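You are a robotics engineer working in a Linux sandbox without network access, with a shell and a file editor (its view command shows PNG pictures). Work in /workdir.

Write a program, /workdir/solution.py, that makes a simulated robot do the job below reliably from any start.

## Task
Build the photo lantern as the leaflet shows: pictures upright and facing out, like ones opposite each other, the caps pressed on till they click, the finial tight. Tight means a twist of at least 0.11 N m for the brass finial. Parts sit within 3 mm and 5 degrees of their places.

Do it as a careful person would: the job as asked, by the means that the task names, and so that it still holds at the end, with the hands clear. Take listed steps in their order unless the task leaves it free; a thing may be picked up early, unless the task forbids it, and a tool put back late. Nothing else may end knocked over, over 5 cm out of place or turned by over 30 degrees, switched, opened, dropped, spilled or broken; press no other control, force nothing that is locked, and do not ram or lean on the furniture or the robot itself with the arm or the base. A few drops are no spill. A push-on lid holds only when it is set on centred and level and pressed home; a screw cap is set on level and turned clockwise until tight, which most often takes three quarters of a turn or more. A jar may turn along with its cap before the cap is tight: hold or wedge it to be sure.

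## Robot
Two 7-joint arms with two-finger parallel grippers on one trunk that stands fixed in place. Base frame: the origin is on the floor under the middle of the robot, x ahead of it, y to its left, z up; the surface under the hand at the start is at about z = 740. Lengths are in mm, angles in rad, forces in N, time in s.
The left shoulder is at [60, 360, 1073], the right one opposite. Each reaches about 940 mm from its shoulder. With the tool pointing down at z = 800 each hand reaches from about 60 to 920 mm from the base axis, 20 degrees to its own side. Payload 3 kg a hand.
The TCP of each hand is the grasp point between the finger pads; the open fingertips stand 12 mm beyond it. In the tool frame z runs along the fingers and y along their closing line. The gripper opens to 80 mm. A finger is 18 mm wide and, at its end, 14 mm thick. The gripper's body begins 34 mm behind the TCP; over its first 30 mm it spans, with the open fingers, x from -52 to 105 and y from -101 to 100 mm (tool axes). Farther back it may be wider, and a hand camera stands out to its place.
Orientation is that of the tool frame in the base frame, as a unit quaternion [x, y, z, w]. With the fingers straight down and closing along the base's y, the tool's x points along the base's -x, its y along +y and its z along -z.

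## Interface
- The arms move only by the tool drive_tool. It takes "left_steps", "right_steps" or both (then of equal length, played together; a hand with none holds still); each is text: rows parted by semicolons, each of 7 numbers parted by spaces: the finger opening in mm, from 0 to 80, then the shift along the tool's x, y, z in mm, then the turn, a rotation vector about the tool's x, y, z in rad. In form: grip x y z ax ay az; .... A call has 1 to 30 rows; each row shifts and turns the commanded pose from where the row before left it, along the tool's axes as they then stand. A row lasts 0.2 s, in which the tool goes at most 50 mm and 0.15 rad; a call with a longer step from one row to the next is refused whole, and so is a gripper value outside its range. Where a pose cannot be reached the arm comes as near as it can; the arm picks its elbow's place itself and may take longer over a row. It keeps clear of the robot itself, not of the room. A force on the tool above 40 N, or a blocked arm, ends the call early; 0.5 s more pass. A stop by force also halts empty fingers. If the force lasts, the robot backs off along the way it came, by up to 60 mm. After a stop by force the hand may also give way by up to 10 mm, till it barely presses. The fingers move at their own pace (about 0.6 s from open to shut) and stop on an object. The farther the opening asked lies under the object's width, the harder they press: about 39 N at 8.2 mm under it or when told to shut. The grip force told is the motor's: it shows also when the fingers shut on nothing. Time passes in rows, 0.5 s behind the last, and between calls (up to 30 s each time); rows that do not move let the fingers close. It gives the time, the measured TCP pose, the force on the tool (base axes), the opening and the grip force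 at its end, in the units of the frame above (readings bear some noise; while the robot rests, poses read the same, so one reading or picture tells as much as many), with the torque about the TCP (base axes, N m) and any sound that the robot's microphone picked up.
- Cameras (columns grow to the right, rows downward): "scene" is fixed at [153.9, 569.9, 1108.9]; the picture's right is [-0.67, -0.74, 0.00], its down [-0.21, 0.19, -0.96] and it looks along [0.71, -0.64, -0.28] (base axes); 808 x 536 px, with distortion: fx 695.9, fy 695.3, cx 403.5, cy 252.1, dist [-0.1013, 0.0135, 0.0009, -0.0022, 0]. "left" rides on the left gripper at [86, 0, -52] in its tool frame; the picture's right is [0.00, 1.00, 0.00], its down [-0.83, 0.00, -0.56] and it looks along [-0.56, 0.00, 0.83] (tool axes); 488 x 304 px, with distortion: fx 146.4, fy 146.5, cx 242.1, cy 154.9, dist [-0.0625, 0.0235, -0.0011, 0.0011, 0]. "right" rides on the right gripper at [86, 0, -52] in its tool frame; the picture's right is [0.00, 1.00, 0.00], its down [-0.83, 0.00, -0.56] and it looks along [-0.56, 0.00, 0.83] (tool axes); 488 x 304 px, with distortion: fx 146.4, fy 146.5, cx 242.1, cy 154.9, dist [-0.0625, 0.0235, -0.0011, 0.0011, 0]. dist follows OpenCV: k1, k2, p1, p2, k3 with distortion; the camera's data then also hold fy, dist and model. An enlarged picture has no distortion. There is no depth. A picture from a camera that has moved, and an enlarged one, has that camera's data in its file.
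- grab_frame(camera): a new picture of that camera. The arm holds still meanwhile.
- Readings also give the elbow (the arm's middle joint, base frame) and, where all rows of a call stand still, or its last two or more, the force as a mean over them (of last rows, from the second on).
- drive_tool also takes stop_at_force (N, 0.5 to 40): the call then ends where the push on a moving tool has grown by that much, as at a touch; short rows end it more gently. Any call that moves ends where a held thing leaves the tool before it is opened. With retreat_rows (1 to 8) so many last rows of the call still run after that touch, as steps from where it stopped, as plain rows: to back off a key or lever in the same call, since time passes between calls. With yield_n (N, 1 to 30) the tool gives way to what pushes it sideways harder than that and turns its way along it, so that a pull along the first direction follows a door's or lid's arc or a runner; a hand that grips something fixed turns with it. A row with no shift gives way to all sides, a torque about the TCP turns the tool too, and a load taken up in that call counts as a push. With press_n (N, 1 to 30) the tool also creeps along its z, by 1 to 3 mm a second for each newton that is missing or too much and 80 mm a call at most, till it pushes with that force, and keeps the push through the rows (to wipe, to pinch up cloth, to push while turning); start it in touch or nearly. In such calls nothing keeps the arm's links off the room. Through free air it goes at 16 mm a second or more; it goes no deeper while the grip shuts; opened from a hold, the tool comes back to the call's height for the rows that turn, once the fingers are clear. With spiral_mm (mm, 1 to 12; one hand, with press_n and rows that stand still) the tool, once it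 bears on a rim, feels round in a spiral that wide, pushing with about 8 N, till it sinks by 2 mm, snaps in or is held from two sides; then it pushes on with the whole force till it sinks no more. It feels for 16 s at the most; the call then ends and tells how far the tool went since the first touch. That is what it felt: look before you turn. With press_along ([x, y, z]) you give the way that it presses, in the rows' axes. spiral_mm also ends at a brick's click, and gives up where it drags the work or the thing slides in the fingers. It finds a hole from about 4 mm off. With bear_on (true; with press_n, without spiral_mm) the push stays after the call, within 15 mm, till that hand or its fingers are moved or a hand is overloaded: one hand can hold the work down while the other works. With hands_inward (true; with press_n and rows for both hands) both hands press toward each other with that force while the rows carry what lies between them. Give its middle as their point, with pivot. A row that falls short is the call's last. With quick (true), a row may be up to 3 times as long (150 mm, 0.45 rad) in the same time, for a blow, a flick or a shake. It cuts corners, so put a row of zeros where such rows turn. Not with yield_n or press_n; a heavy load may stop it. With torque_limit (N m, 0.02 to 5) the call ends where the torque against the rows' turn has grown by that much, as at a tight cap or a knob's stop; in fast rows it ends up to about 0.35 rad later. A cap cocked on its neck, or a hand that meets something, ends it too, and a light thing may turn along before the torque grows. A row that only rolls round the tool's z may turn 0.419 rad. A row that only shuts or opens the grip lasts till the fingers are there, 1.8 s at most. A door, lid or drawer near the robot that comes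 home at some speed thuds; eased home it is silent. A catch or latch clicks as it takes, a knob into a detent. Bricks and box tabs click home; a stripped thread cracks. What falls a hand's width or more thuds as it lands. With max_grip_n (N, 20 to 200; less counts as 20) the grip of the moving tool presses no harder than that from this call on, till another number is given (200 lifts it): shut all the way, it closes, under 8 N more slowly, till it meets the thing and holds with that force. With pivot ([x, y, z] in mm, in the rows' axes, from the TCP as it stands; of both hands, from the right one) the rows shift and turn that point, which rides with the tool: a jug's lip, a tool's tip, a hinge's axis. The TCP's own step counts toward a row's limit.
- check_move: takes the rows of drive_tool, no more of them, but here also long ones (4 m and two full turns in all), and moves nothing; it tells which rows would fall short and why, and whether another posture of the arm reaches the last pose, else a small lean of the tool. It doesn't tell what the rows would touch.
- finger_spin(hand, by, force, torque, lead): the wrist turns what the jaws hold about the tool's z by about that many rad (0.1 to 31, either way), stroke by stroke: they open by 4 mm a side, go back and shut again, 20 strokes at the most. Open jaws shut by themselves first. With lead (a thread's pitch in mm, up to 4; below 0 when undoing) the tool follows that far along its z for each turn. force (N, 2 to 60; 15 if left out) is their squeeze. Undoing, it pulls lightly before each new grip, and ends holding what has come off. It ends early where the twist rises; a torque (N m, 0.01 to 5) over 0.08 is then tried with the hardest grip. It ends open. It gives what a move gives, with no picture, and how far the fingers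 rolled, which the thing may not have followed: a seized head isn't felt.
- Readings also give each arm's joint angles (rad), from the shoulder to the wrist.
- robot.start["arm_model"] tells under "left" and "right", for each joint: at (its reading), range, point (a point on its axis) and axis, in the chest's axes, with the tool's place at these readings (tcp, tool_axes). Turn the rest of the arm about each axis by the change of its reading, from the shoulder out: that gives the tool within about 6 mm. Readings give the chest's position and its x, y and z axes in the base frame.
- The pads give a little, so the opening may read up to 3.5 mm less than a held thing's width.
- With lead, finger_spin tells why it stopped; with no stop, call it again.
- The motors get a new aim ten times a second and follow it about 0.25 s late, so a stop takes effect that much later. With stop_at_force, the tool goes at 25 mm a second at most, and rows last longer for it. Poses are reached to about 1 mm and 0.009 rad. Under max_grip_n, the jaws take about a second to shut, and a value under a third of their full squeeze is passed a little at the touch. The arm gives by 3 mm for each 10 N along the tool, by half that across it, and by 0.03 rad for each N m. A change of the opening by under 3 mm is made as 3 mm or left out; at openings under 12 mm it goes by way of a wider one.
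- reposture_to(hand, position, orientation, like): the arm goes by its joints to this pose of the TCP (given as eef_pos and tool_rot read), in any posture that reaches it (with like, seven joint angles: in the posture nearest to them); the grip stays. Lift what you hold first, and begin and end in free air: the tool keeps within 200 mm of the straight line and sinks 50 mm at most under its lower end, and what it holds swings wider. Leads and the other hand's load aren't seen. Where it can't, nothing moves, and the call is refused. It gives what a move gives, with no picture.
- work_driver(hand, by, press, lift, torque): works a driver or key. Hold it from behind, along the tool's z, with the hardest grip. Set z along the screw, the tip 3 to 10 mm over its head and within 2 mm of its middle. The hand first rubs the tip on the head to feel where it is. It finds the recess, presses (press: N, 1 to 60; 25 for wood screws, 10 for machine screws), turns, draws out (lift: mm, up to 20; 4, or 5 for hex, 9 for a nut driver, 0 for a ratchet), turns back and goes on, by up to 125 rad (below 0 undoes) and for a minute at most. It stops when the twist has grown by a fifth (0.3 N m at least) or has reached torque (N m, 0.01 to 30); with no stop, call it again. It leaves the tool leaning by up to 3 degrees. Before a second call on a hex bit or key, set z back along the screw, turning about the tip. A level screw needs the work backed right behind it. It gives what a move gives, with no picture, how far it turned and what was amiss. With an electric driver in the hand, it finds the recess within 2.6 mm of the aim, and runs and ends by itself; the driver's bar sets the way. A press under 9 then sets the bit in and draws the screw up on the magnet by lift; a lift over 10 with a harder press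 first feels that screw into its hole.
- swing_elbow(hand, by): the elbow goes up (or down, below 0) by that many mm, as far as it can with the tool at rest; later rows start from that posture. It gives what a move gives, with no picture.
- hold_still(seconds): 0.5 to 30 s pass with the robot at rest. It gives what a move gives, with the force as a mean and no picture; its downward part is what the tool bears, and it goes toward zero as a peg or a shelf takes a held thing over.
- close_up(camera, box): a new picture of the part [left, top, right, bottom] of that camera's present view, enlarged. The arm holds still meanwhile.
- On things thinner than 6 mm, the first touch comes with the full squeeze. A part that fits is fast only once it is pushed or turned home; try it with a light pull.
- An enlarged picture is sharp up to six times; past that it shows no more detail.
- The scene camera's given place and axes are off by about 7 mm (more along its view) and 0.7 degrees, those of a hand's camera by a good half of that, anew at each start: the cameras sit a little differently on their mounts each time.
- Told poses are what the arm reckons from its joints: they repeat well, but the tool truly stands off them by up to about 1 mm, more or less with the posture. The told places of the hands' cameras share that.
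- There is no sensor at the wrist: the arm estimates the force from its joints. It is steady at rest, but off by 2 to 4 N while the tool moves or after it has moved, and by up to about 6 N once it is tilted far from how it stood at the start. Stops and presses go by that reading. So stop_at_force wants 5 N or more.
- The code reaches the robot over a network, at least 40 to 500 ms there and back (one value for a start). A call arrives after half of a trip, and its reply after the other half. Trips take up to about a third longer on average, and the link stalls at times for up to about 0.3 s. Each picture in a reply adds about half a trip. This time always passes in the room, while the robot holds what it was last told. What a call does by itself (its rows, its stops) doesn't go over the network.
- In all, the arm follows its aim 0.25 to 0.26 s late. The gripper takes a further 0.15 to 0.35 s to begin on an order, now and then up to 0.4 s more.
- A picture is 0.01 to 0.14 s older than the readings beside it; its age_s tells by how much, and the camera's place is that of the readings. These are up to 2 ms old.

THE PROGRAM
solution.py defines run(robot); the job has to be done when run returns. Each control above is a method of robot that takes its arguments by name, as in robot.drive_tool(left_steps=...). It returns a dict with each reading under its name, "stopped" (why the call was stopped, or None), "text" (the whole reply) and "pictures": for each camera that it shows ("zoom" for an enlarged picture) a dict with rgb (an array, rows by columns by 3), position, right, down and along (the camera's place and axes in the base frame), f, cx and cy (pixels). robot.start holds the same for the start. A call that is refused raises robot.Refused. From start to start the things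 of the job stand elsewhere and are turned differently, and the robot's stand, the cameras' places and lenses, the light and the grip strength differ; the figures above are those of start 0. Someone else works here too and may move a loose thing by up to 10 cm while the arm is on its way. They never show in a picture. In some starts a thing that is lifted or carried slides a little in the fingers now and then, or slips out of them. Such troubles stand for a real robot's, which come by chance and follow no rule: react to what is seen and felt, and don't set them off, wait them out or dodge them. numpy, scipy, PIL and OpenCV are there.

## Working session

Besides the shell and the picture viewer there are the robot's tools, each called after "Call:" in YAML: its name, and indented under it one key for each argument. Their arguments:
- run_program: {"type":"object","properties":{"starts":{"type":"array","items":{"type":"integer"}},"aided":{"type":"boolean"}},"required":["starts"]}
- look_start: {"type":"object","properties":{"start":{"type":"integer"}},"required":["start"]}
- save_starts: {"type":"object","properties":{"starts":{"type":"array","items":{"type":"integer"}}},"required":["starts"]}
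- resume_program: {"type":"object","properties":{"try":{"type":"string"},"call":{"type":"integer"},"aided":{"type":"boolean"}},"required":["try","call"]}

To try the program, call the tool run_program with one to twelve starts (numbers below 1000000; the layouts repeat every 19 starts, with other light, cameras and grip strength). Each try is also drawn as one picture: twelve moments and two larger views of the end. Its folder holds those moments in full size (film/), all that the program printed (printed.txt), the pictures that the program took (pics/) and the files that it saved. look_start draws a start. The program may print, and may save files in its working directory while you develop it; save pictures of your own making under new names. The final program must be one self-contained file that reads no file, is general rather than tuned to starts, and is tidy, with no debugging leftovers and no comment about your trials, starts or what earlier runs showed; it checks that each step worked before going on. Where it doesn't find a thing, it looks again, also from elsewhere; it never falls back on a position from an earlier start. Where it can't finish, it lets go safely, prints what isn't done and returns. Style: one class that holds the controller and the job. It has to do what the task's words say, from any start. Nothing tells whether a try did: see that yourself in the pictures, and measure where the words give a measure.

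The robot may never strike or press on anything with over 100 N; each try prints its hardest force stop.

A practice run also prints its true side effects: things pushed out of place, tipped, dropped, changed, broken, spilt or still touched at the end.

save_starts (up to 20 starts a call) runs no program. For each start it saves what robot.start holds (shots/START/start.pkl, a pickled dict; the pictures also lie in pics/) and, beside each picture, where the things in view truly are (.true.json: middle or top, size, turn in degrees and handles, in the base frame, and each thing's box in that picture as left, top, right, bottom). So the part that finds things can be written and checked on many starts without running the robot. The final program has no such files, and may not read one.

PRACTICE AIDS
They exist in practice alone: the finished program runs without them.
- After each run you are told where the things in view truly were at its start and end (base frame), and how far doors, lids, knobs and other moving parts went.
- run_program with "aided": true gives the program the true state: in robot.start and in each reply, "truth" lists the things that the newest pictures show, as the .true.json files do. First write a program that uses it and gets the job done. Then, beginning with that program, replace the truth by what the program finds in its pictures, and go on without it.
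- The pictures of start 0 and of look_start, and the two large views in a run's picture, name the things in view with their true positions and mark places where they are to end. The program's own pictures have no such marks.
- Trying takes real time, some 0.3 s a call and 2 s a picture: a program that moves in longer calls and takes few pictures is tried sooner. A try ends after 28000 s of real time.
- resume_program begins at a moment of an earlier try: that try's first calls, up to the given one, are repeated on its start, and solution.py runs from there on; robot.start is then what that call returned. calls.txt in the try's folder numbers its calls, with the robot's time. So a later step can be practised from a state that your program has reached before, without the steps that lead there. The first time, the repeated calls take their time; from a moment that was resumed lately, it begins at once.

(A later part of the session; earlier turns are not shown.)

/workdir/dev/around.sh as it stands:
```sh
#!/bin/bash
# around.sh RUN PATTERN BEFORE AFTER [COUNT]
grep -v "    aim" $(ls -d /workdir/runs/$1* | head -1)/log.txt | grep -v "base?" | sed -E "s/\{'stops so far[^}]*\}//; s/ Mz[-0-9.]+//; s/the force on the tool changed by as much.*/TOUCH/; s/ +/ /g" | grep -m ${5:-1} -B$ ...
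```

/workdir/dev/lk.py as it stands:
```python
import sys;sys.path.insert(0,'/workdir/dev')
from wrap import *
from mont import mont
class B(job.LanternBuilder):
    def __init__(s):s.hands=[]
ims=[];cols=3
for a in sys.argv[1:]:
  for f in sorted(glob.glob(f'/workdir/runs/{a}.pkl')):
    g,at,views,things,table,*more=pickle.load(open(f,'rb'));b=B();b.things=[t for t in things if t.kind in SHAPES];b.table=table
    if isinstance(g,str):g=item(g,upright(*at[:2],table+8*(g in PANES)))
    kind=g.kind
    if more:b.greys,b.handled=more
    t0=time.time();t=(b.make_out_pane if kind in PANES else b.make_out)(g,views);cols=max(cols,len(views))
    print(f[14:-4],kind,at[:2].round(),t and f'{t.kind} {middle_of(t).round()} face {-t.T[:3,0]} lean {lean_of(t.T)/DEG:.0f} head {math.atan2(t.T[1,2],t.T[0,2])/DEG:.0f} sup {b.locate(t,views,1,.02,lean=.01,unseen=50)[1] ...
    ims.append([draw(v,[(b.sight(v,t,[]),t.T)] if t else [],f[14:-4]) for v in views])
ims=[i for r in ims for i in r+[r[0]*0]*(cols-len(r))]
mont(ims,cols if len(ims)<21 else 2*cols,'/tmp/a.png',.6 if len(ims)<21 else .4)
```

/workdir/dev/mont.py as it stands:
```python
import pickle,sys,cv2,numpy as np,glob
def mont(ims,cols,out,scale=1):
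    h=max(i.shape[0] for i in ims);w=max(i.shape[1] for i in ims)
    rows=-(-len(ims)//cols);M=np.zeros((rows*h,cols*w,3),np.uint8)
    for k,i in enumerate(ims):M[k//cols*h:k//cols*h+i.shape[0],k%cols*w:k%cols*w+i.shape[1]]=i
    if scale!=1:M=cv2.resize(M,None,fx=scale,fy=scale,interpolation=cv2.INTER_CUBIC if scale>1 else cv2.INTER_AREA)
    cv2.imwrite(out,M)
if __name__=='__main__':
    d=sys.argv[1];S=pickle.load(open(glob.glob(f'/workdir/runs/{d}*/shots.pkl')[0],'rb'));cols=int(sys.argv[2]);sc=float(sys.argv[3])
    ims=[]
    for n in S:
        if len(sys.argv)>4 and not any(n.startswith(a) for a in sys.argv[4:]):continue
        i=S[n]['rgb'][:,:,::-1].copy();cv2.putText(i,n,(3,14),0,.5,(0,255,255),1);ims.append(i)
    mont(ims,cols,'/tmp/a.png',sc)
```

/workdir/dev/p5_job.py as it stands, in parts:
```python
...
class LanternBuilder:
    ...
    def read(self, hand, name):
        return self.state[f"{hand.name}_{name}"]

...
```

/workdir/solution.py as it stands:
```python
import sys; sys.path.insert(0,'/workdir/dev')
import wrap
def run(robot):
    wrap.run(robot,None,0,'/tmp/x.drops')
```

View /tmp/a.png

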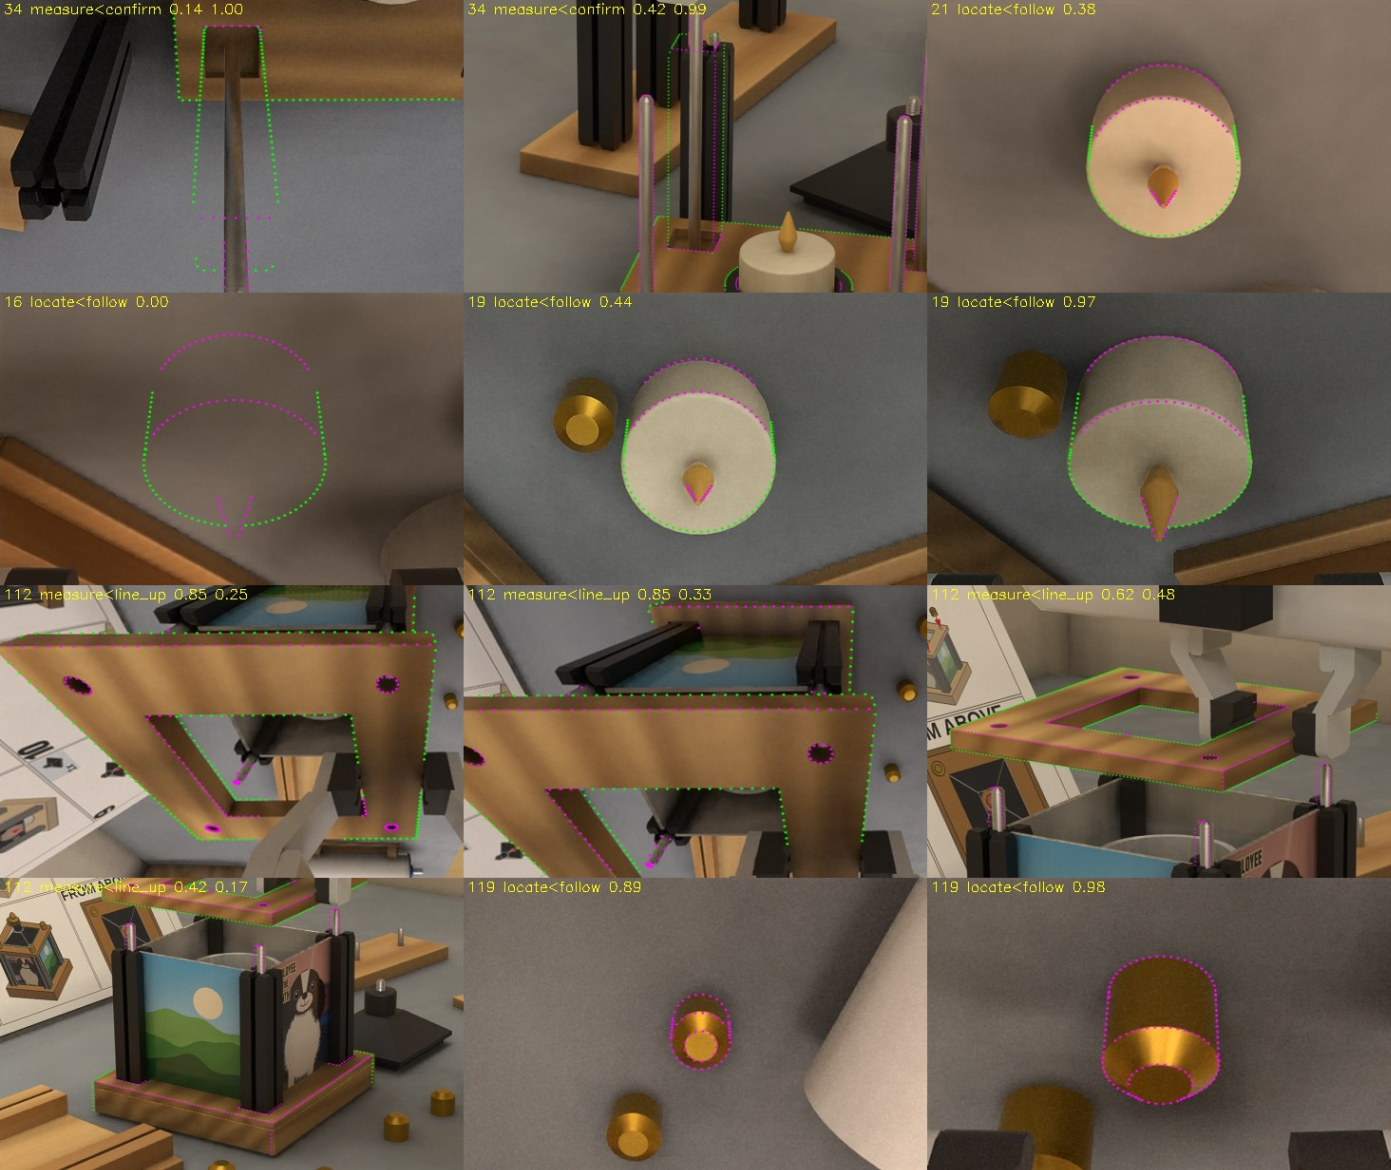

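```bash
cd /workdir/dev; python3 lk.py 033_start104/look172 033_start104/look951 033_start116/look172 033_start106/look437 033_start106/look971 033_start101/look1182 | cut -c1-120; W=200 ./around.sh 033_start101 "SETUP cap" 0 16 | grep -v -E "STOCK|examine"; W=200 ./around.sh 033_start106 "does not get down to the cap" 5 0;  W=200 ./around.sh 033_start116 "does not get down to the tube" 4 0; W=240 ./around.sh 033_start101 "hills met something" 9 0
```

```text
033_start104/look172 tube [612. 468.] tube [602. 470. 768.] face [-0.   -0.06  1.  ] lean 90 head -4 sup 0.80 4s
033_start104/look951 roof [ 784. -145.] roof [ 790. -144.  759.] face [ 0.29 -0.52  0.8 ] lean 127 head -60 sup 0.68 27s
033_start116/look172 tube [740. 222.] tube [734. 220. 769.] face [0.01 0.   1.  ] lean 90 head -84 sup 0.81 0s
033_start106/look437 post [816. -66.] post [812. -63. 750.] face [ 0.01 -0.01  1.  ] lean 90 head 162 sup 0.70 0s
033_start106/look971 cap [707. 145.] cap [707. 146. 749.] face [-0.09 -0.03  1.  ] lean 88 head 80 sup 0.74 5s
033_start101/look1182 cap [ 620. -326.] None 9s
SETUP cap right cost 12.5 yaw 89 tilt 20 at [ 735.45 -107.21 754.79] str 624 bend 0 > yaw 90 tilt -55 at [ 620. -320. 755.77] str 542 bend 0 lean 11 None (2s)
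#1162 t2010.4 l travel<park n14 p[467.9,328.9,1240.6] F[-1.5,-0.2,-0.4] w0.0/18.5 q2.11,0.15 
#1163 t2014.3 r travel<reach_for n15 p[735.4,-107.2,907.9] F[-0.7,0.4,-1.2] w28.5/0.0 q1.58,-1.46 
 fit152 locate<follow 0.97 r0.97/62 thing=[-0.07 -0.38 -0.02 -0. 0. 3.93]
#1165 t2017.2 r reach_for<grasp n7 p[735.7,-106.6,777.6] F[-0.1,-0.4,-2.0] w28.5/0.0 q1.52,-1.53 
 fit153 locate<follow 0.92 r0.97/62 r0.90/122 thing=[ 0.06 -0.35 0.82 0. -0. -0.89]
#1167 t2019.7 r reach_for<grasp n2 {'stop_at_force': 9} p[734.3,-107.7,756.1] F[0.3,1.3,-0.9] w28.5/0.0 q1.51,-1.55 
#1168 t2021.6 r set_grip<grasp<take n2 p[734.3,-107.8,756.2] F[0.3,1.5,-0.7] w14.1/23.3 q1.51,-1.55 
#1169 t2023.9 r take<set_up n7 p[734.9,-107.7,776.5] F[0.1,1.4,-2.0] w14.1/23.0 q1.53,-1.54 
#1170 t2029.4 r travel<set_down n23 p[620.6,-320.5,909.5] F[-0.3,-2.2,0.0] w14.1/23.2 q1.97,-0.78 
#1171 t2030.6 r raise_elbow<travel<set_down<set_up n1 {'by': 100} p[620.6,-320.5,909.7] F[-0.3,-2.1,0.1] w14.1/23.1 q1.97,-0.78 {'right hand out of reach, approached as far as the arm can': 'row 1'}
 TEXT right hand out of reach, approached as far as the arm can: row 1
#1172 t2031.9 r raise_elbow<travel<set_down n2 p[620.6,-320.5,909.6] F[-0.4,-2.0,0.0] w14.1/22.8 q1.97,-0.78 
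#1173 t2034.6 r set_down<set_up n9 p[620.2,-319.7,768.5] F[-0.6,-2.7,1.4] w14.1/23.0 q1.88,-0.64 
#1174 t2036.8 r set_down<set_up n8 {'stop_at_force': 7} p[620.4,-319.5,762.3] F[-0.7,-3.0,2.2] w14.1/22.7 q1.87,-0.63 stopped in row 7 (right hand): TOUCH
#1175 t2038.4 r set_grip<let_go<set_down n2 p[620.4,-319.5,762.3] F[-0.8,-2.9,1.7] w28.9/0.0 q1.87,-0.63 
#1176 t2040.3 r let_go<set_down n5 p[619.7,-320.2,791.8] F[-1.5,-3.0,-0.1] w28.9/0.0 q1.90,-0.65 
#1086 t1343.2 r travel<reach_for n17 p[594.6,60.6,908.9] F[0.2,-0.3,-1.4] w31.0/0.0 q0.76,-0.56 
 fit131 locate<follow 0.00 r0.00/0 
#1088 t1344.4 r reach_for<grasp n9 p[602.1,66.8,898.2] F[0.4,1.3,0.5] w31.0/0.0 q0.43,-0.63 {'right hand out of reach, approached as far as the arm can': 'row 1 (row 1: the arm is stretched; short by 
 fit132 locate<follow 0.00 r0.00/0 r0.00/0 
#1090 t1345.4 r reach_for<grasp n17 {'stop_at_force': 9} p[602.1,66.9,896.7] F[0.3,-0.3,0.0] w31.0/0.0 q0.44,-0.63 {'right hand out of reach, approached as far as the arm can': 'row 1 (row 1: the arm 
REPORT Setback: the hand does not get down to the cap. | call 1090
 fit28 locate<follow 0.97 l0.97/118 thing=[ 0.01 0.19 -0.01 -0. -0. -1.93]
#175 t228.8 l reach_for<grasp n5 p[734.1,218.9,818.1] F[-0.2,0.2,0.1] w79.6/0.0 q1.63,-0.93 
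 fit29 locate<follow 0.93 l0.97/118 l0.90/150 thing=[-0.01 -0.04 -0.09 0. 0. 1.6 ]
#177 t231.5 l reach_for<grasp n5 {'stop_at_force': 9} p[735.4,218.7,799.8] F[-1.0,0.4,1.7] w79.6/0.0 q1.62,-0.93 stopped in row 4 (left hand): TOUCH
REPORT Setback: the hand does not get down to the tube. | call 177
 fit97 locate<follow 0.90 l0.94/90 l0.91/138 l0.86/96 thing=[-0.2 0.08 0.2 0. 0.72 -1.2 ]
#634 t990.4 l reach_for<grasp n2 {'stop_at_force': 9} p[829.4,323.7,835.5] F[-2.8,1.7,-1.0] w12.2/0.1 q1.12,-1.59 
#635 t992.1 l set_grip<grasp<take n2 p[829.2,323.8,835.4] F[-2.9,1.6,-1.2] w1.5/23.3 q1.12,-1.59 
#636 t994.2 l take n6 p[829.9,324.2,854.3] F[-1.3,1.0,-0.6] w0.8/22.9 q1.13,-1.58 
#637 t1000.2 l travel<line_up n25 p[683.0,-8.0,973.1] F[-2.7,1.9,1.0] w0.8/23.2 q1.59,0.41 
 fit98 measure<line_up 0.50 l0.71/72 l0.95/44 l0.99/71 s0.10/263 s0.00/6 r0.14/51 r0.15/40 l1.00/13 l0.95/41 l1.00/34 s0.40/5 s1.00/30 r0.90/30 r0.92/13 base=[ 0.47 -0.04 -0.31 -0.07 0.26 1.19] part=[ 0.64 0.03 -0.12 -1.09 1.59 0.26] scene=
 fit99 measure<line_up 0.86 l1.00/49 l0.94/50 l0.96/74 s0.82/210 s0.91/43 r0.56/50 r0.67/45 l1.00/13 l0.95/41 l1.00/34 s0.67/6 s1.00/30 r0.83/29 r1.00/13 base=[ 0.4 -0. -0.36 -0.22 0.27 0.98] part=[ 1.27 -0.07 10.73 -1.18 121.85 3.5 ] scene
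 off<line_up 10.62 110.70 121.1
#645 t1007.7 l line_up<insert n1 {'stop_at_force': 9} p[683.5,-8.3,963.0] F[-2.3,1.7,0.9] w0.8/22.4 q1.69,0.47 stopped in row 1 (left hand): TOUCH
REPORT Setback: the hills met something over its seat. | call 645
```

View /tmp/a.png

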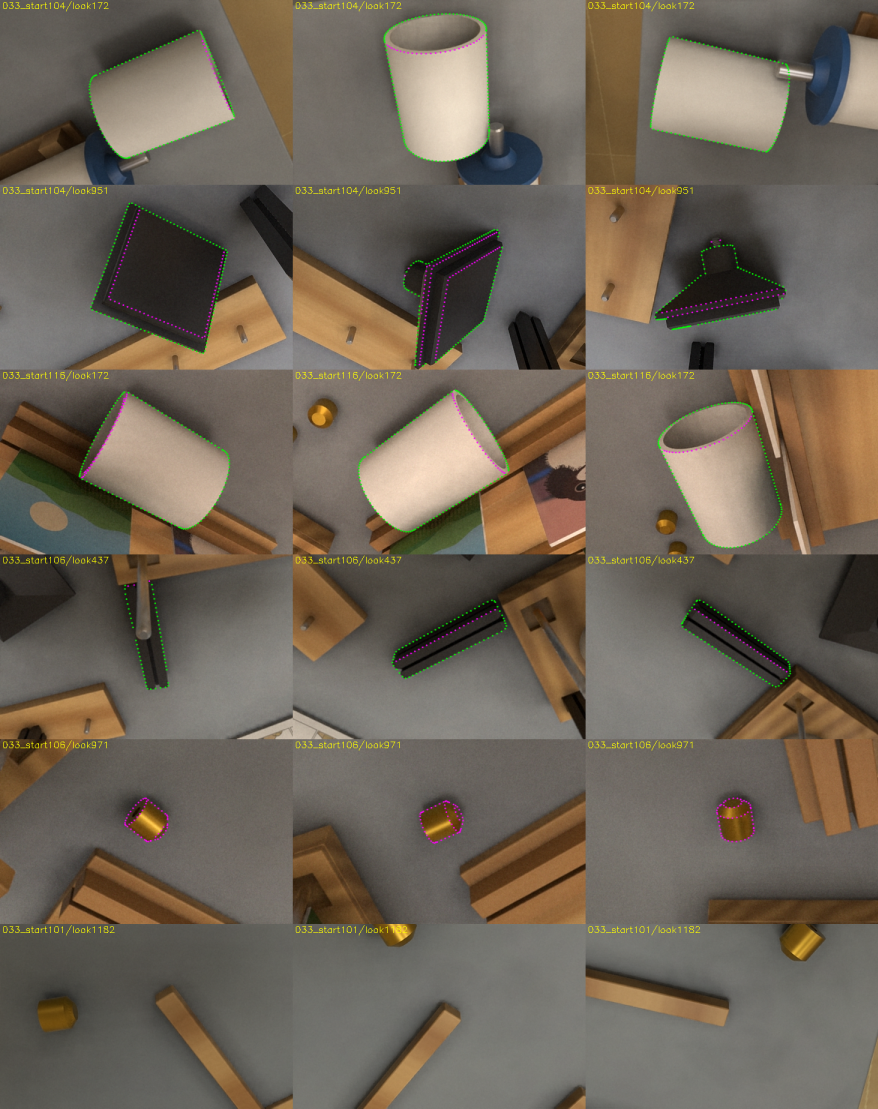

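```bash
cd /workdir/dev; cat > /tmp/st.py <<'E'
import re,glob,collections,numpy as np,sys
C=collections.defaultdict(list);B=collections.defaultdict(list)
for f in sorted(sum([glob.glob(f'/workdir/runs/{r}*/log.txt') for r in sys.argv[1:]],[])):
    kind=None;L=open(f).read().split('\n')
    for i,l in enumerate(L):
        if l.startswith('===='):kind=l.split()[1];first=True
        m=re.match(r'  fit(\d+) measure<(\w+)',l)
        if not m:continue
        S=[(c,float(a),int(n)) for c,a,n in re.findall(r' ([lrs])(\d\.\d\d)/(\d+)',l)]
        nh=1+(kind in('cap','roof','finial'))+(kind=='finial')
        hand=S[0][0];nv=(2 if m[2] in('confirm','lower') else 3)
        nv+=2*(1+(kind in('dog','hills')))
        part,base=S[:nv],S[nv:]
        sup=lambda X:sum(a*n for _,a,n in X)/max(1,sum(n for *_,n in X))
        if m[2]=='confirm':C[kind].append((round(sup(part),2),round(sup([x for x in part if x[0]==hand]),2),f[14:-8],m[1]))
        if m[2]=='line_up':B[kind].append((round(max(sup(base),sup([x for x in base if x[0]==hand])),2),f[14:-8],m[1]))
for k in C:print(k,len(C[k]),'median',np.median([c[0] for c in C[k]]),sorted(C[k])[:5])
for k in B:print(k,len(B[k]),'median',np.median([c[0] for c in B[k]]),sorted(B[k])[:5])
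E
python3 /tmp/st.py 029 032 033 | sed "s/_start/_/g; s/'//g"
```

```text
light 30 median 0.7250000000000001 [(0.31, 0.47, 029_117, 21), (0.39, 0.47, 032_101, 22), (0.4, 0.45, 032_15, 25), (0.41, 0.49, 029_101, 22), (0.43, 0.46, 032_106, 21)]
tube 21 median 0.91 [(0.15, 0.05, 033_106, 26), (0.2, 0.06, 033_106, 27), (0.81, 0.77, 033_15, 38), (0.83, 0.79, 032_15, 34), (0.84, 0.8, 029_15, 30)]
post 86 median 0.9 [(0.1, 0.16, 033_106, 47), (0.1, 0.18, 033_106, 48), (0.33, 0.18, 033_104, 34), (0.33, 0.19, 033_104, 35), (0.52, 0.84, 029_106, 42)]
dog 38 median 0.94 [(0.7, 1.0, 029_101, 74), (0.71, 1.0, 029_106, 72), (0.73, 1.0, 032_106, 71), (0.86, 1.0, 029_119, 78), (0.87, 1.0, 033_119, 75)]
hills 31 median 0.98 [(0.66, 0.66, 033_15, 109), (0.8, 0.88, 033_106, 91), (0.86, 0.63, 029_15, 89), (0.89, 1.0, 033_116, 90), (0.92, 0.79, 029_117, 105)]
frame 12 median 0.745 [(0.61, 0.76, 033_104, 101), (0.62, 0.78, 029_104, 102), (0.64, 0.84, 029_117, 115), (0.7, 0.88, 029_112, 105), (0.71, 0.8, 033_116, 111)]
cap 47 median 0.92 [(0.08, 0.07, 033_101, 130), (0.14, 0.07, 033_116, 124), (0.18, 0.18, 033_116, 125), (0.22, 0.09, 033_101, 131), (0.88, 0.86, 029_104, 116)]
roof 15 median 0.94 [(0.05, 0.02, 033_106, 150), (0.05, 0.03, 033_104, 141), (0.06, 0.03, 033_106, 151), (0.08, 0.1, 033_104, 142), (0.81, 0.96, 033_116, 168)]
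finial 11 median 0.86 [(0.79, 0.72, 033_116, 178), (0.81, 0.77, 029_104, 148), (0.83, 0.76, 029_117, 160), (0.85, 0.8, 029_106, 145), (0.85, 0.81, 033_101, 199)]
light 90 median 0.98 [(0.12, 032_104, 17), (0.95, 029_101, 18), (0.95, 029_101, 19), (0.95, 029_117, 18), (0.95, 033_101, 29)]
tube 64 median 0.98 [(0.95, 029_117, 25), (0.95, 029_117, 26), (0.95, 029_15, 26), (0.95, 029_15, 27), (0.95, 033_106, 32)]
post 267 median 0.98 [(0.84, 032_119, 55), (0.84, 032_119, 56), (0.87, 029_106, 54), (0.87, 029_119, 54), (0.87, 029_119, 55)]
dog 114 median 1.0 [(0.71, 033_119, 85), (0.74, 029_117, 82), (0.78, 029_117, 78), (0.78, 029_117, 83), (0.78, 029_117, 85)]
hills 109 median 0.99 [(0.79, 029_117, 102), (0.81, 029_117, 101), (0.86, 033_119, 100), (0.86, 033_119, 98), (0.86, 033_119, 99)]
frame 77 median 0.85 [(0.23, 033_15, 119), (0.23, 033_15, 120), (0.31, 033_15, 118), (0.37, 033_15, 112), (0.37, 033_15, 116)]
cap 140 median 0.87 [(0.69, 029_117, 135), (0.74, 033_15, 152), (0.75, 029_117, 127), (0.76, 029_101, 109), (0.76, 029_101, 110)]
roof 52 median 0.88 [(0.67, 033_15, 172), (0.68, 033_15, 173), (0.74, 033_15, 176), (0.74, 033_15, 177), (0.76, 033_15, 174)]
finial 36 median 0.86 [(0.71, 033_119, 177), (0.73, 029_101, 140), (0.73, 029_101, 141), (0.78, 029_106, 141), (0.78, 029_106, 142)]
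```

```bash
cd /workdir/dev && wc -l p?_*.py && cat /tmp/ed.py && cat build.py
```

```text
   203 p1_geo.py
   121 p2_shapes.py
   159 p3_fit.py
   194 p4_find.py
  1300 p5_job.py
   973 p5_old.py
  2950 total
class Ed:
    def __init__(s,f):s.f='/workdir/dev/'+f;s.s=open(s.f).read()
    def __enter__(s):return s
    def __exit__(s,t,*a):
        if t is None:open(s.f,'w').write(s.s)
    def __call__(s,a,b):
        assert s.s.count(a)==1,(s.s.count(a),a)
        s.s=s.s.replace(a,b)
    def method(s,name,text,indent='    '):
        import re
        m=re.search(rf'^{indent}def {name}\(.*?(?=^{indent}(def |# ---|@)|^\S|\Z)',s.s,re.S|re.M) if indent else re.search(rf'^def {name}\(.*?(?=^[^\s)]|\Z)',s.s,re.S|re.M)
        assert m,name
        old=m.group(0);tail=old[len(old.rstrip('\n')):]
        s.s=s.s[:m.start()]+(text.strip('\n')+tail if text.strip() else '')+s.s[m.end():]
import sys
src=''.join(open(f'/workdir/dev/{f}.py').read() for f in('p1_geo','p2_shapes','p3_fit','p4_find','p5_job'))
open('/workdir/dev/job.py','w').write(src)
if len(sys.argv)>1 and sys.argv[1]=='final':open('/workdir/solution.py','w').write(src)
else:open('/workdir/solution.py','w').write("import sys; sys.path.insert(0,'/workdir/dev')\nimport wrap\ndef run(robot):\n    wrap.run(robot,%s)\n"%', '.join(sys.argv[1:]))
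```

```bash
cd /workdir/dev && cat p1_geo.py p2_shapes.py
```

```text
"""Builds the photo lantern of the leaflet with two arms and three cameras."""
import contextlib
import functools
import itertools
import math
from types import SimpleNamespace as Record

import cv2
import numpy as np
from scipy import ndimage
from scipy.optimize import linear_sum_assignment
from scipy.spatial import KDTree
from scipy.spatial.transform import Rotation

UP = np.array([0.0, 0.0, 1.0])
DEG = math.pi / 180


# ---------------------------------------------------------------- poses

def pose(at=(0, 0, 0), turn=(0, 0, 0)):
    """4x4 pose from a place and a rotation vector."""
    T = np.eye(4)
    T[:3, :3] = cv2.Rodrigues(np.array(turn, float))[0]
    T[:3, 3] = at
    return T


def upright(x, y, z, yaw=0.0):
    return pose((x, y, z), (0, 0, yaw))


def inv(T):
    U = np.eye(4)
    U[:3, :3] = T[:3, :3].T
    U[:3, 3] = -T[:3, :3].T @ T[:3, 3]
    return U


def place(T, points):
    return np.asarray(points, float) @ T[:3, :3].T + T[:3, 3]


def raised(T, height):
    return pose((0, 0, height)) @ T


def turn_of(T):
    return Rotation.from_matrix(T[:3, :3]).as_rotvec()


def yaw_of(T):
    return math.atan2(T[1, 0], T[0, 0])


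def lean_of(T):
    return math.acos(min(1.0, max(-1.0, T[2, 2])))


def gap(A, B):
    """Distance and angle between two poses."""
    D = inv(A) @ B
    return float(np.linalg.norm(D[:3, 3])), float(np.linalg.norm(turn_of(D)))


def wrap(angle, period=2 * math.pi):
    return (angle + period / 2) % period - period / 2


def unit(v):
    v = np.asarray(v, float)
    return v / np.maximum(np.linalg.norm(v, axis=-1, keepdims=True), 1e-9)


def tool_pose(at, yaw=0.0, tilt=0.0):
    """Fingers down, the camera looking along the heading yaw; tilt swings the fingers ahead."""
    return upright(*at, yaw) @ pose(turn=(0, math.pi - tilt, 0))


# ---------------------------------------------------------------- solids and their edges

DARK, PALE, WARM, PLAIN = (-1, 0, 0), (1, 0, 0), (0, 1, 0), (0, 0, 0)


def loft(profile, tone, square=False, at=(0, 0), depth=None, solid=True, rims=None, sides=None):
    """A round or square body from its (z, half width) profile, with the edges a camera sees.

    rims and sides pick the profile's corners and stretches that show as edges (all by default).
    """
    part = Record(planes=[], cones=[], lines=[], rings=[], walls=[], tone=np.array(tone, np.float32))
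    x, y = at

    def corners(z, r):
        return [(x + a * r, y + b * (depth or r), z) for a, b in ((1, 1), (-1, 1), (-1, -1), (1, -1))]

    for i, (z, r) in enumerate(profile):
        if rims is None or i in rims:
            if square:
                c = corners(z, r)
                part.lines += zip(c, c[1:] + c[:1])
            else:
                part.rings.append((x, y, z, r))
    for i, ((z0, r0), (z1, r1)) in enumerate(zip(profile, profile[1:])):
        if z1 <= z0:
            continue
        if sides is None or i in sides:
            if square:
                part.lines += zip(corners(z0, r0), corners(z1, r1))
            else:
                part.walls.append((x, y, z0, r0, z1, r1))
        if solid:
            k = (r1 - r0) / (z1 - z0)
            r = r0 - k * z0
            ky, ry = (0, depth) if depth else (k, r)
            part.planes.append([(0, 0, -1, -z0), (0, 0, 1, z1), (1, 0, -k, r + x), (-1, 0, -k, r - x),
                                (0, 1, -ky, ry + y), (0, -1, -ky, ry - y)])
            part.cones.append((x, y, 1e3, 0) if square else (x, y, r, k))
    return part


def block(x, y, z, tone=PLAIN, edges=False):
    """A box given by its three spans."""
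    shown = None if edges else ()
    return loft([(h, (x[1] - x[0]) / 2) for h in z], tone, True, (sum(x) / 2, sum(y) / 2),
                (y[1] - y[0]) / 2, rims=shown, sides=shown)


def merge(*parts):
    """One part, of the first one's tone."""
    whole = loft([], parts[0].tone)
    for key in ("planes", "cones", "lines", "rings", "walls"):
        setattr(whole, key, [item for part in parts for item in getattr(part, key)])
    return whole


def blocked(parts, eye, points, margin=0.0, reach=1.0):
    """Whether the rays from eye through points meet the parts before reach (1: at the point)."""
    planes = np.array([p for part in parts for p in part.planes], float).reshape(-1, 6, 4)
    cones = np.array([c for part in parts for c in part.cones], float).reshape(-1, 4)
    ray = points - eye
    room = planes[..., 3] - margin - planes[..., :3] @ eye
    rate = (ray @ planes[..., :3].reshape(-1, 3).T).reshape(len(ray), -1, 6)
    t = room / np.where(np.abs(rate) < 1e-9, 1e-9, rate)
    enter = np.maximum(np.where(rate <= -1e-9, t, 0).max(axis=2), 0)
    leave = np.minimum(np.where(rate > -1e-9, t, reach).min(axis=2), reach)
    off = eye[:2] - cones[:, :2]
    radius = cones[:, 2] - margin + cones[:, 3] * eye[2]
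    grow = ray[:, 2:] * cones[:, 3]
    a = (ray[:, :2] ** 2).sum(axis=1)[:, None] - grow ** 2
    b = ray[:, :2] @ off.T - grow * radius
    c = (off ** 2).sum(axis=1) - radius ** 2
    middle = np.clip(-b / np.where(np.abs(a) < 1e-9, 1e-9, a), enter, np.maximum(enter, leave))
    least = np.min([(a * s + 2 * b) * s + c for s in (enter, middle, leave)], axis=0)
    return ((enter < leave) & (least < 0)).any(axis=1)


def edge_points(part, eye, step):
    """Points and directions along a part's edges and along its round walls' outlines."""
    lines = list(part.lines)
    for x, y, z0, r0, z1, r1 in part.walls:
        away = math.hypot(eye[0] - x, eye[1] - y)
        ratio = (r0 + (r1 - r0) * (eye[2] - z0) / (z1 - z0)) / max(away, 1e-6)
        if abs(ratio) < 1:
            for sign in (1, -1):
                a = math.atan2(eye[1] - y, eye[0] - x) + sign * math.acos(ratio)
                lines.append([(x + r * math.cos(a), y + r * math.sin(a), z) for z, r in ((z0, r0), (z1, r1))])
    points, ways = [np.zeros((0, 3))], [np.zeros((0, 3))]
    for a, b in np.array(lines, float).reshape(-1, 2, 3):
        n = max(1, int(np.linalg.norm(b - a) / step))
        points.append(a + np.outer((np.arange(n) + 0.5) / n, b - a))
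        ways.append(np.tile(unit(b - a), (n, 1)))
    for x, y, z, r in part.rings:
        a = np.linspace(0, 2 * math.pi, max(12, int(2 * math.pi * r / step)), endpoint=False)
        points.append(np.c_[x + r * np.cos(a), y + r * np.sin(a), np.full(len(a), z)])
        ways.append(np.c_[-np.sin(a), np.cos(a), np.zeros(len(a))])
    return np.vstack(points), np.vstack(ways)


def outline(shape, eye, step):
    """A shape's edge points seen from eye, their directions, and the colour step expected across each."""
    found = []
    for part in shape:
        points, ways = edge_points(part, eye, step)
        sight = unit(points - eye)
        across = np.cross(sight, ways)
        keep = np.linalg.norm(across, axis=1) > 0.25
        keep &= ~blocked(shape, eye, points - 0.4 * sight, 0.12) if keep.any() else keep
        points, ways, across = points[keep], ways[keep], unit(across[keep])
        if not len(points):
            continue
        side = np.zeros(len(points))
        keep = np.ones(len(points), bool)
        if part.planes:
            plus, minus, far_plus, far_minus = (blocked([part], eye, points + d * across, reach=9.0)
                                                for d in (0.15, -0.15, 1.2, -1.2))
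            side = plus * 1.0 - minus
            keep = (side != 0) | (far_plus & far_minus)
        found.append((points[keep], ways[keep], side[keep, None] * part.tone))
    if not found:
        return np.zeros((0, 3)), np.zeros((0, 3)), np.zeros((0, 3))
    return tuple(np.vstack(column) for column in zip(*found))


# ---------------------------------------------------------------- the kit and the hands (mm)

ROD = 45.0
CORNERS = [(ROD, ROD), (ROD, -ROD), (-ROD, ROD), (-ROD, -ROD)]
DECK, POCKET_FLOOR, ROD_TOP = 24.0, 20.0, 128.0
POST_TOP = POCKET_FLOOR + 92
FRAME_TOP = POST_TOP + 8
NECK_TOP = FRAME_TOP + 38
CAP_TOP, GROOVE = 15.2, 14.0

SHAPES = {
    "base": [merge(loft([(2, 64), (DECK, 64)], WARM, True, rims=[1]),
                   *[loft([(DECK, 9.75)], WARM, True, at) for at in CORNERS]),
             merge(loft([(DECK, 23.9), (31.3, 23.9)], DARK), loft([(31.3, 19.75)], DARK)),
             *[loft([(DECK, 2.5), (ROD_TOP - 1.5, 2.5), (ROD_TOP, 1.5)], PLAIN, at=at, rims=[2], sides=[0])
               for at in CORNERS]],
    "light": [loft([(1.5, 18.9), (22.4, 18.4)], PALE, rims=[1]), loft([(1.5, 18.7)], PLAIN),
              loft([(22.5, 2), (28.5, 3.7), (39.5, 0.6)], PLAIN, rims=[], sides=[1])],
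    "tube": [merge(loft([(0, 28), (70, 28)], PALE), loft([(70, 24.9)], PALE))],
    "post": [loft([(0, 8.3), (3, 9.1), (89, 9.1), (92, 8.3)], DARK, True, rims=[0, 3])],
    "pane": [block((-1.2, 1.2), (-39.4, 39.4), (0, 86), edges=True)],
    "frame": [merge(*[block(x, y, (0, 8), WARM) for wide, bar in [((-58, 58), (33, 58)), ((-58, 58), (-58, -33))]
                      for x, y in ((wide, bar), (bar, wide))],
                    loft([(0, 58), (8, 58)], WARM, True, solid=False), loft([(8, 33), (0, 33)], WARM, True),
                    *[loft([(8, 3.05)], WARM, at=at) for at in CORNERS])],
    "cap": [loft([(0, 7.4), (12.2, 7.4), (CAP_TOP, 4)], PLAIN)],
    "roof": [merge(loft([(0, 30.5), (2, 32), (7, 32), (7, 36.5), (10.2, 36.5), (30, 11)], DARK, True,
                        rims=[0, 3, 4], sides=[3, 4]),
                   loft([(30, 10.8), (45.2, 10.8)], DARK, rims=[1])),
             loft([(45.2, 2.9), (53.2, 2.9)], PLAIN, rims=[])],
    "finial": [loft([(0, 12), (10.2, 12), (10.2, 9.3), (13.3, 4), (19.2, 7.3), (26.3, 3.7)], PLAIN,
                    rims=[0, 1, 5], sides=[0, 4])],
    "rack": [block((-64.5, 64.5), (-108, 108), (-8, 0), WARM, True),
             *[block(sorted((x + 1.6 * s, x + 12 * s)), (-108, 108), (0, GROOVE), edges=True)
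               for x in (-45, 45) for s in (1, -1)]],
    "board": [block((-28, 28), (-28, 28), (-12, 0)), loft([(0, 2.5), (20, 2.5)], PLAIN)],
    "leaflet": [block((0, 2), (-225, 225), (0, 300))],
}
SHAPES["dog"] = SHAPES["hills"] = SHAPES["pane"]
LEAFLET_LEAN = 0.45

CAMERA_MOUNT = pose((86, 0, -52))
CAMERA_MOUNT[:3, :3] = Rotation.from_matrix([[0, -0.8268, -0.5625], [1, 0, 0], [0, -0.5625, 0.8268]]).as_matrix()
FINGER_TIP = 11.5


def hand_boxes(opening):
    """The hand in the tool frame as boxes of x, y and z spans; the first four are the fingers."""
    w = opening / 2
    fingers = [((-x, x), sorted((s * (w + near), s * (w + far))), z) for s in (1, -1)
               for x, near, far, z in ((9, 0, 14.5, (-6, FINGER_TIP)), (10.5, 7, 26, (-34, -6)))]
    return np.array(fingers + [((-21, 21), (-102, 102), (-60, -34)), ((-31, 31), (-102, 102), (-105, -60)),
                               ((-53, -25), (-30, 30), (-97, -52)), ((25, 80), (-6, 6), (-105, -66)),
                               ((72, 108), (-15, 15), (-90, -46)), ((-48, 48), (-48, 48), (-260, -105))], float)


def finger_depth(tilt):
    """How far the fingers reach below the TCP at a tilt in degrees."""
    return FINGER_TIP * math.cos(tilt * DEG) + 9 * abs(math.sin(tilt * DEG))


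def hand_corners(opening):
    return np.array([corner for box in hand_boxes(opening) for corner in itertools.product(*box)])


def hand_shape(opening, own_view):
    """What of a hand can hide things from its own camera, or from another one."""
    return [block(*box) for box in hand_boxes(opening)[:4 if own_view else None]]


def finger_marks(opening):
    """The two faces of each dark finger pad that a hand's camera sees, with their clear edges."""
    parts = []
    for s in (1, -1):
        def at(x, y, z):
            return x, s * (opening / 2 + y), z
        front = block((8.75, 8.8), sorted((s * opening / 2, s * (opening / 2 + 9.45))), (-6.3, 9.2), DARK)
        front.lines = [(at(8.8, 9.45, -4.5), at(8.8, 9.45, 8)), (at(8.8, 2, 9.2), at(8.8, 8, 9.2))]
        back = block((-8.1, 8.8), sorted((s * opening / 2, s * (opening / 2 + 8.1))), (-6.3, -6.25), DARK)
        back.lines = [(at(7, 8.1, -6.3), at(-7, 8.1, -6.3)), (at(-8.1, 1.5, -6.3), at(-8.1, 7, -6.3))]
        parts += [front, back]
    return parts


def skin(shape):
    """Points all over a shape's surface, for clearance checks."""
    points = [edge_points(part, np.array([0.0, 0.0, 1e4]), 4.0)[0] for part in shape]
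    for part in shape:
        for planes, (x, y, r, k) in zip(np.array(part.planes, float), part.cones):
            z0, z1 = -planes[0, 3], planes[1, 3]
            step = 4.0 if z1 - z0 < 150 else 12.0
            for z in np.linspace(z0, z1, 2 + int((z1 - z0) / step)):
                if r < 1e3:
                    layer = loft([(z, r + k * z)], PLAIN, at=(x, y))
                else:
                    layer = loft([(z, planes[2, 3] - x - planes[2, 2] * z)], PLAIN, True, (x, y),
                                 planes[4, 3] - y - planes[4, 2] * z)
                points.append(edge_points(layer, None, step + 2)[0])
    return np.vstack(points)


SKINS = {kind: skin(shape) for kind, shape in SHAPES.items()}
MIDDLES = {kind: (points.min(axis=0) + points.max(axis=0)) / 2 for kind, points in SKINS.items()}


def resting(kind, lean):
    """The pose of a thing that rests at this lean, with its middle over the origin."""
    T = pose(turn=(0, lean * DEG, 0))
    return pose((*-place(T, MIDDLES[kind])[:2], -place(T, SKINS[kind])[:, 2].min(initial=0))) @ T


def box_distance(boxes, points, way):
    """Least distance from boxes to points that pass by them along a way; below zero inside one."""
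    if not len(points):
        return math.inf
    ahead = np.maximum(boxes[:, 2].T[:, None] - points[:, 2:], 0) / way[2]
    outside = np.abs(points[:, None] + ahead[..., None] * way - boxes.mean(axis=2)) - np.ptp(boxes, axis=2) / 2
    worst = outside.max(axis=3)
    return float(worst.min() if worst.min() < 0 else np.linalg.norm(np.maximum(outside, 0), axis=3).min())
```

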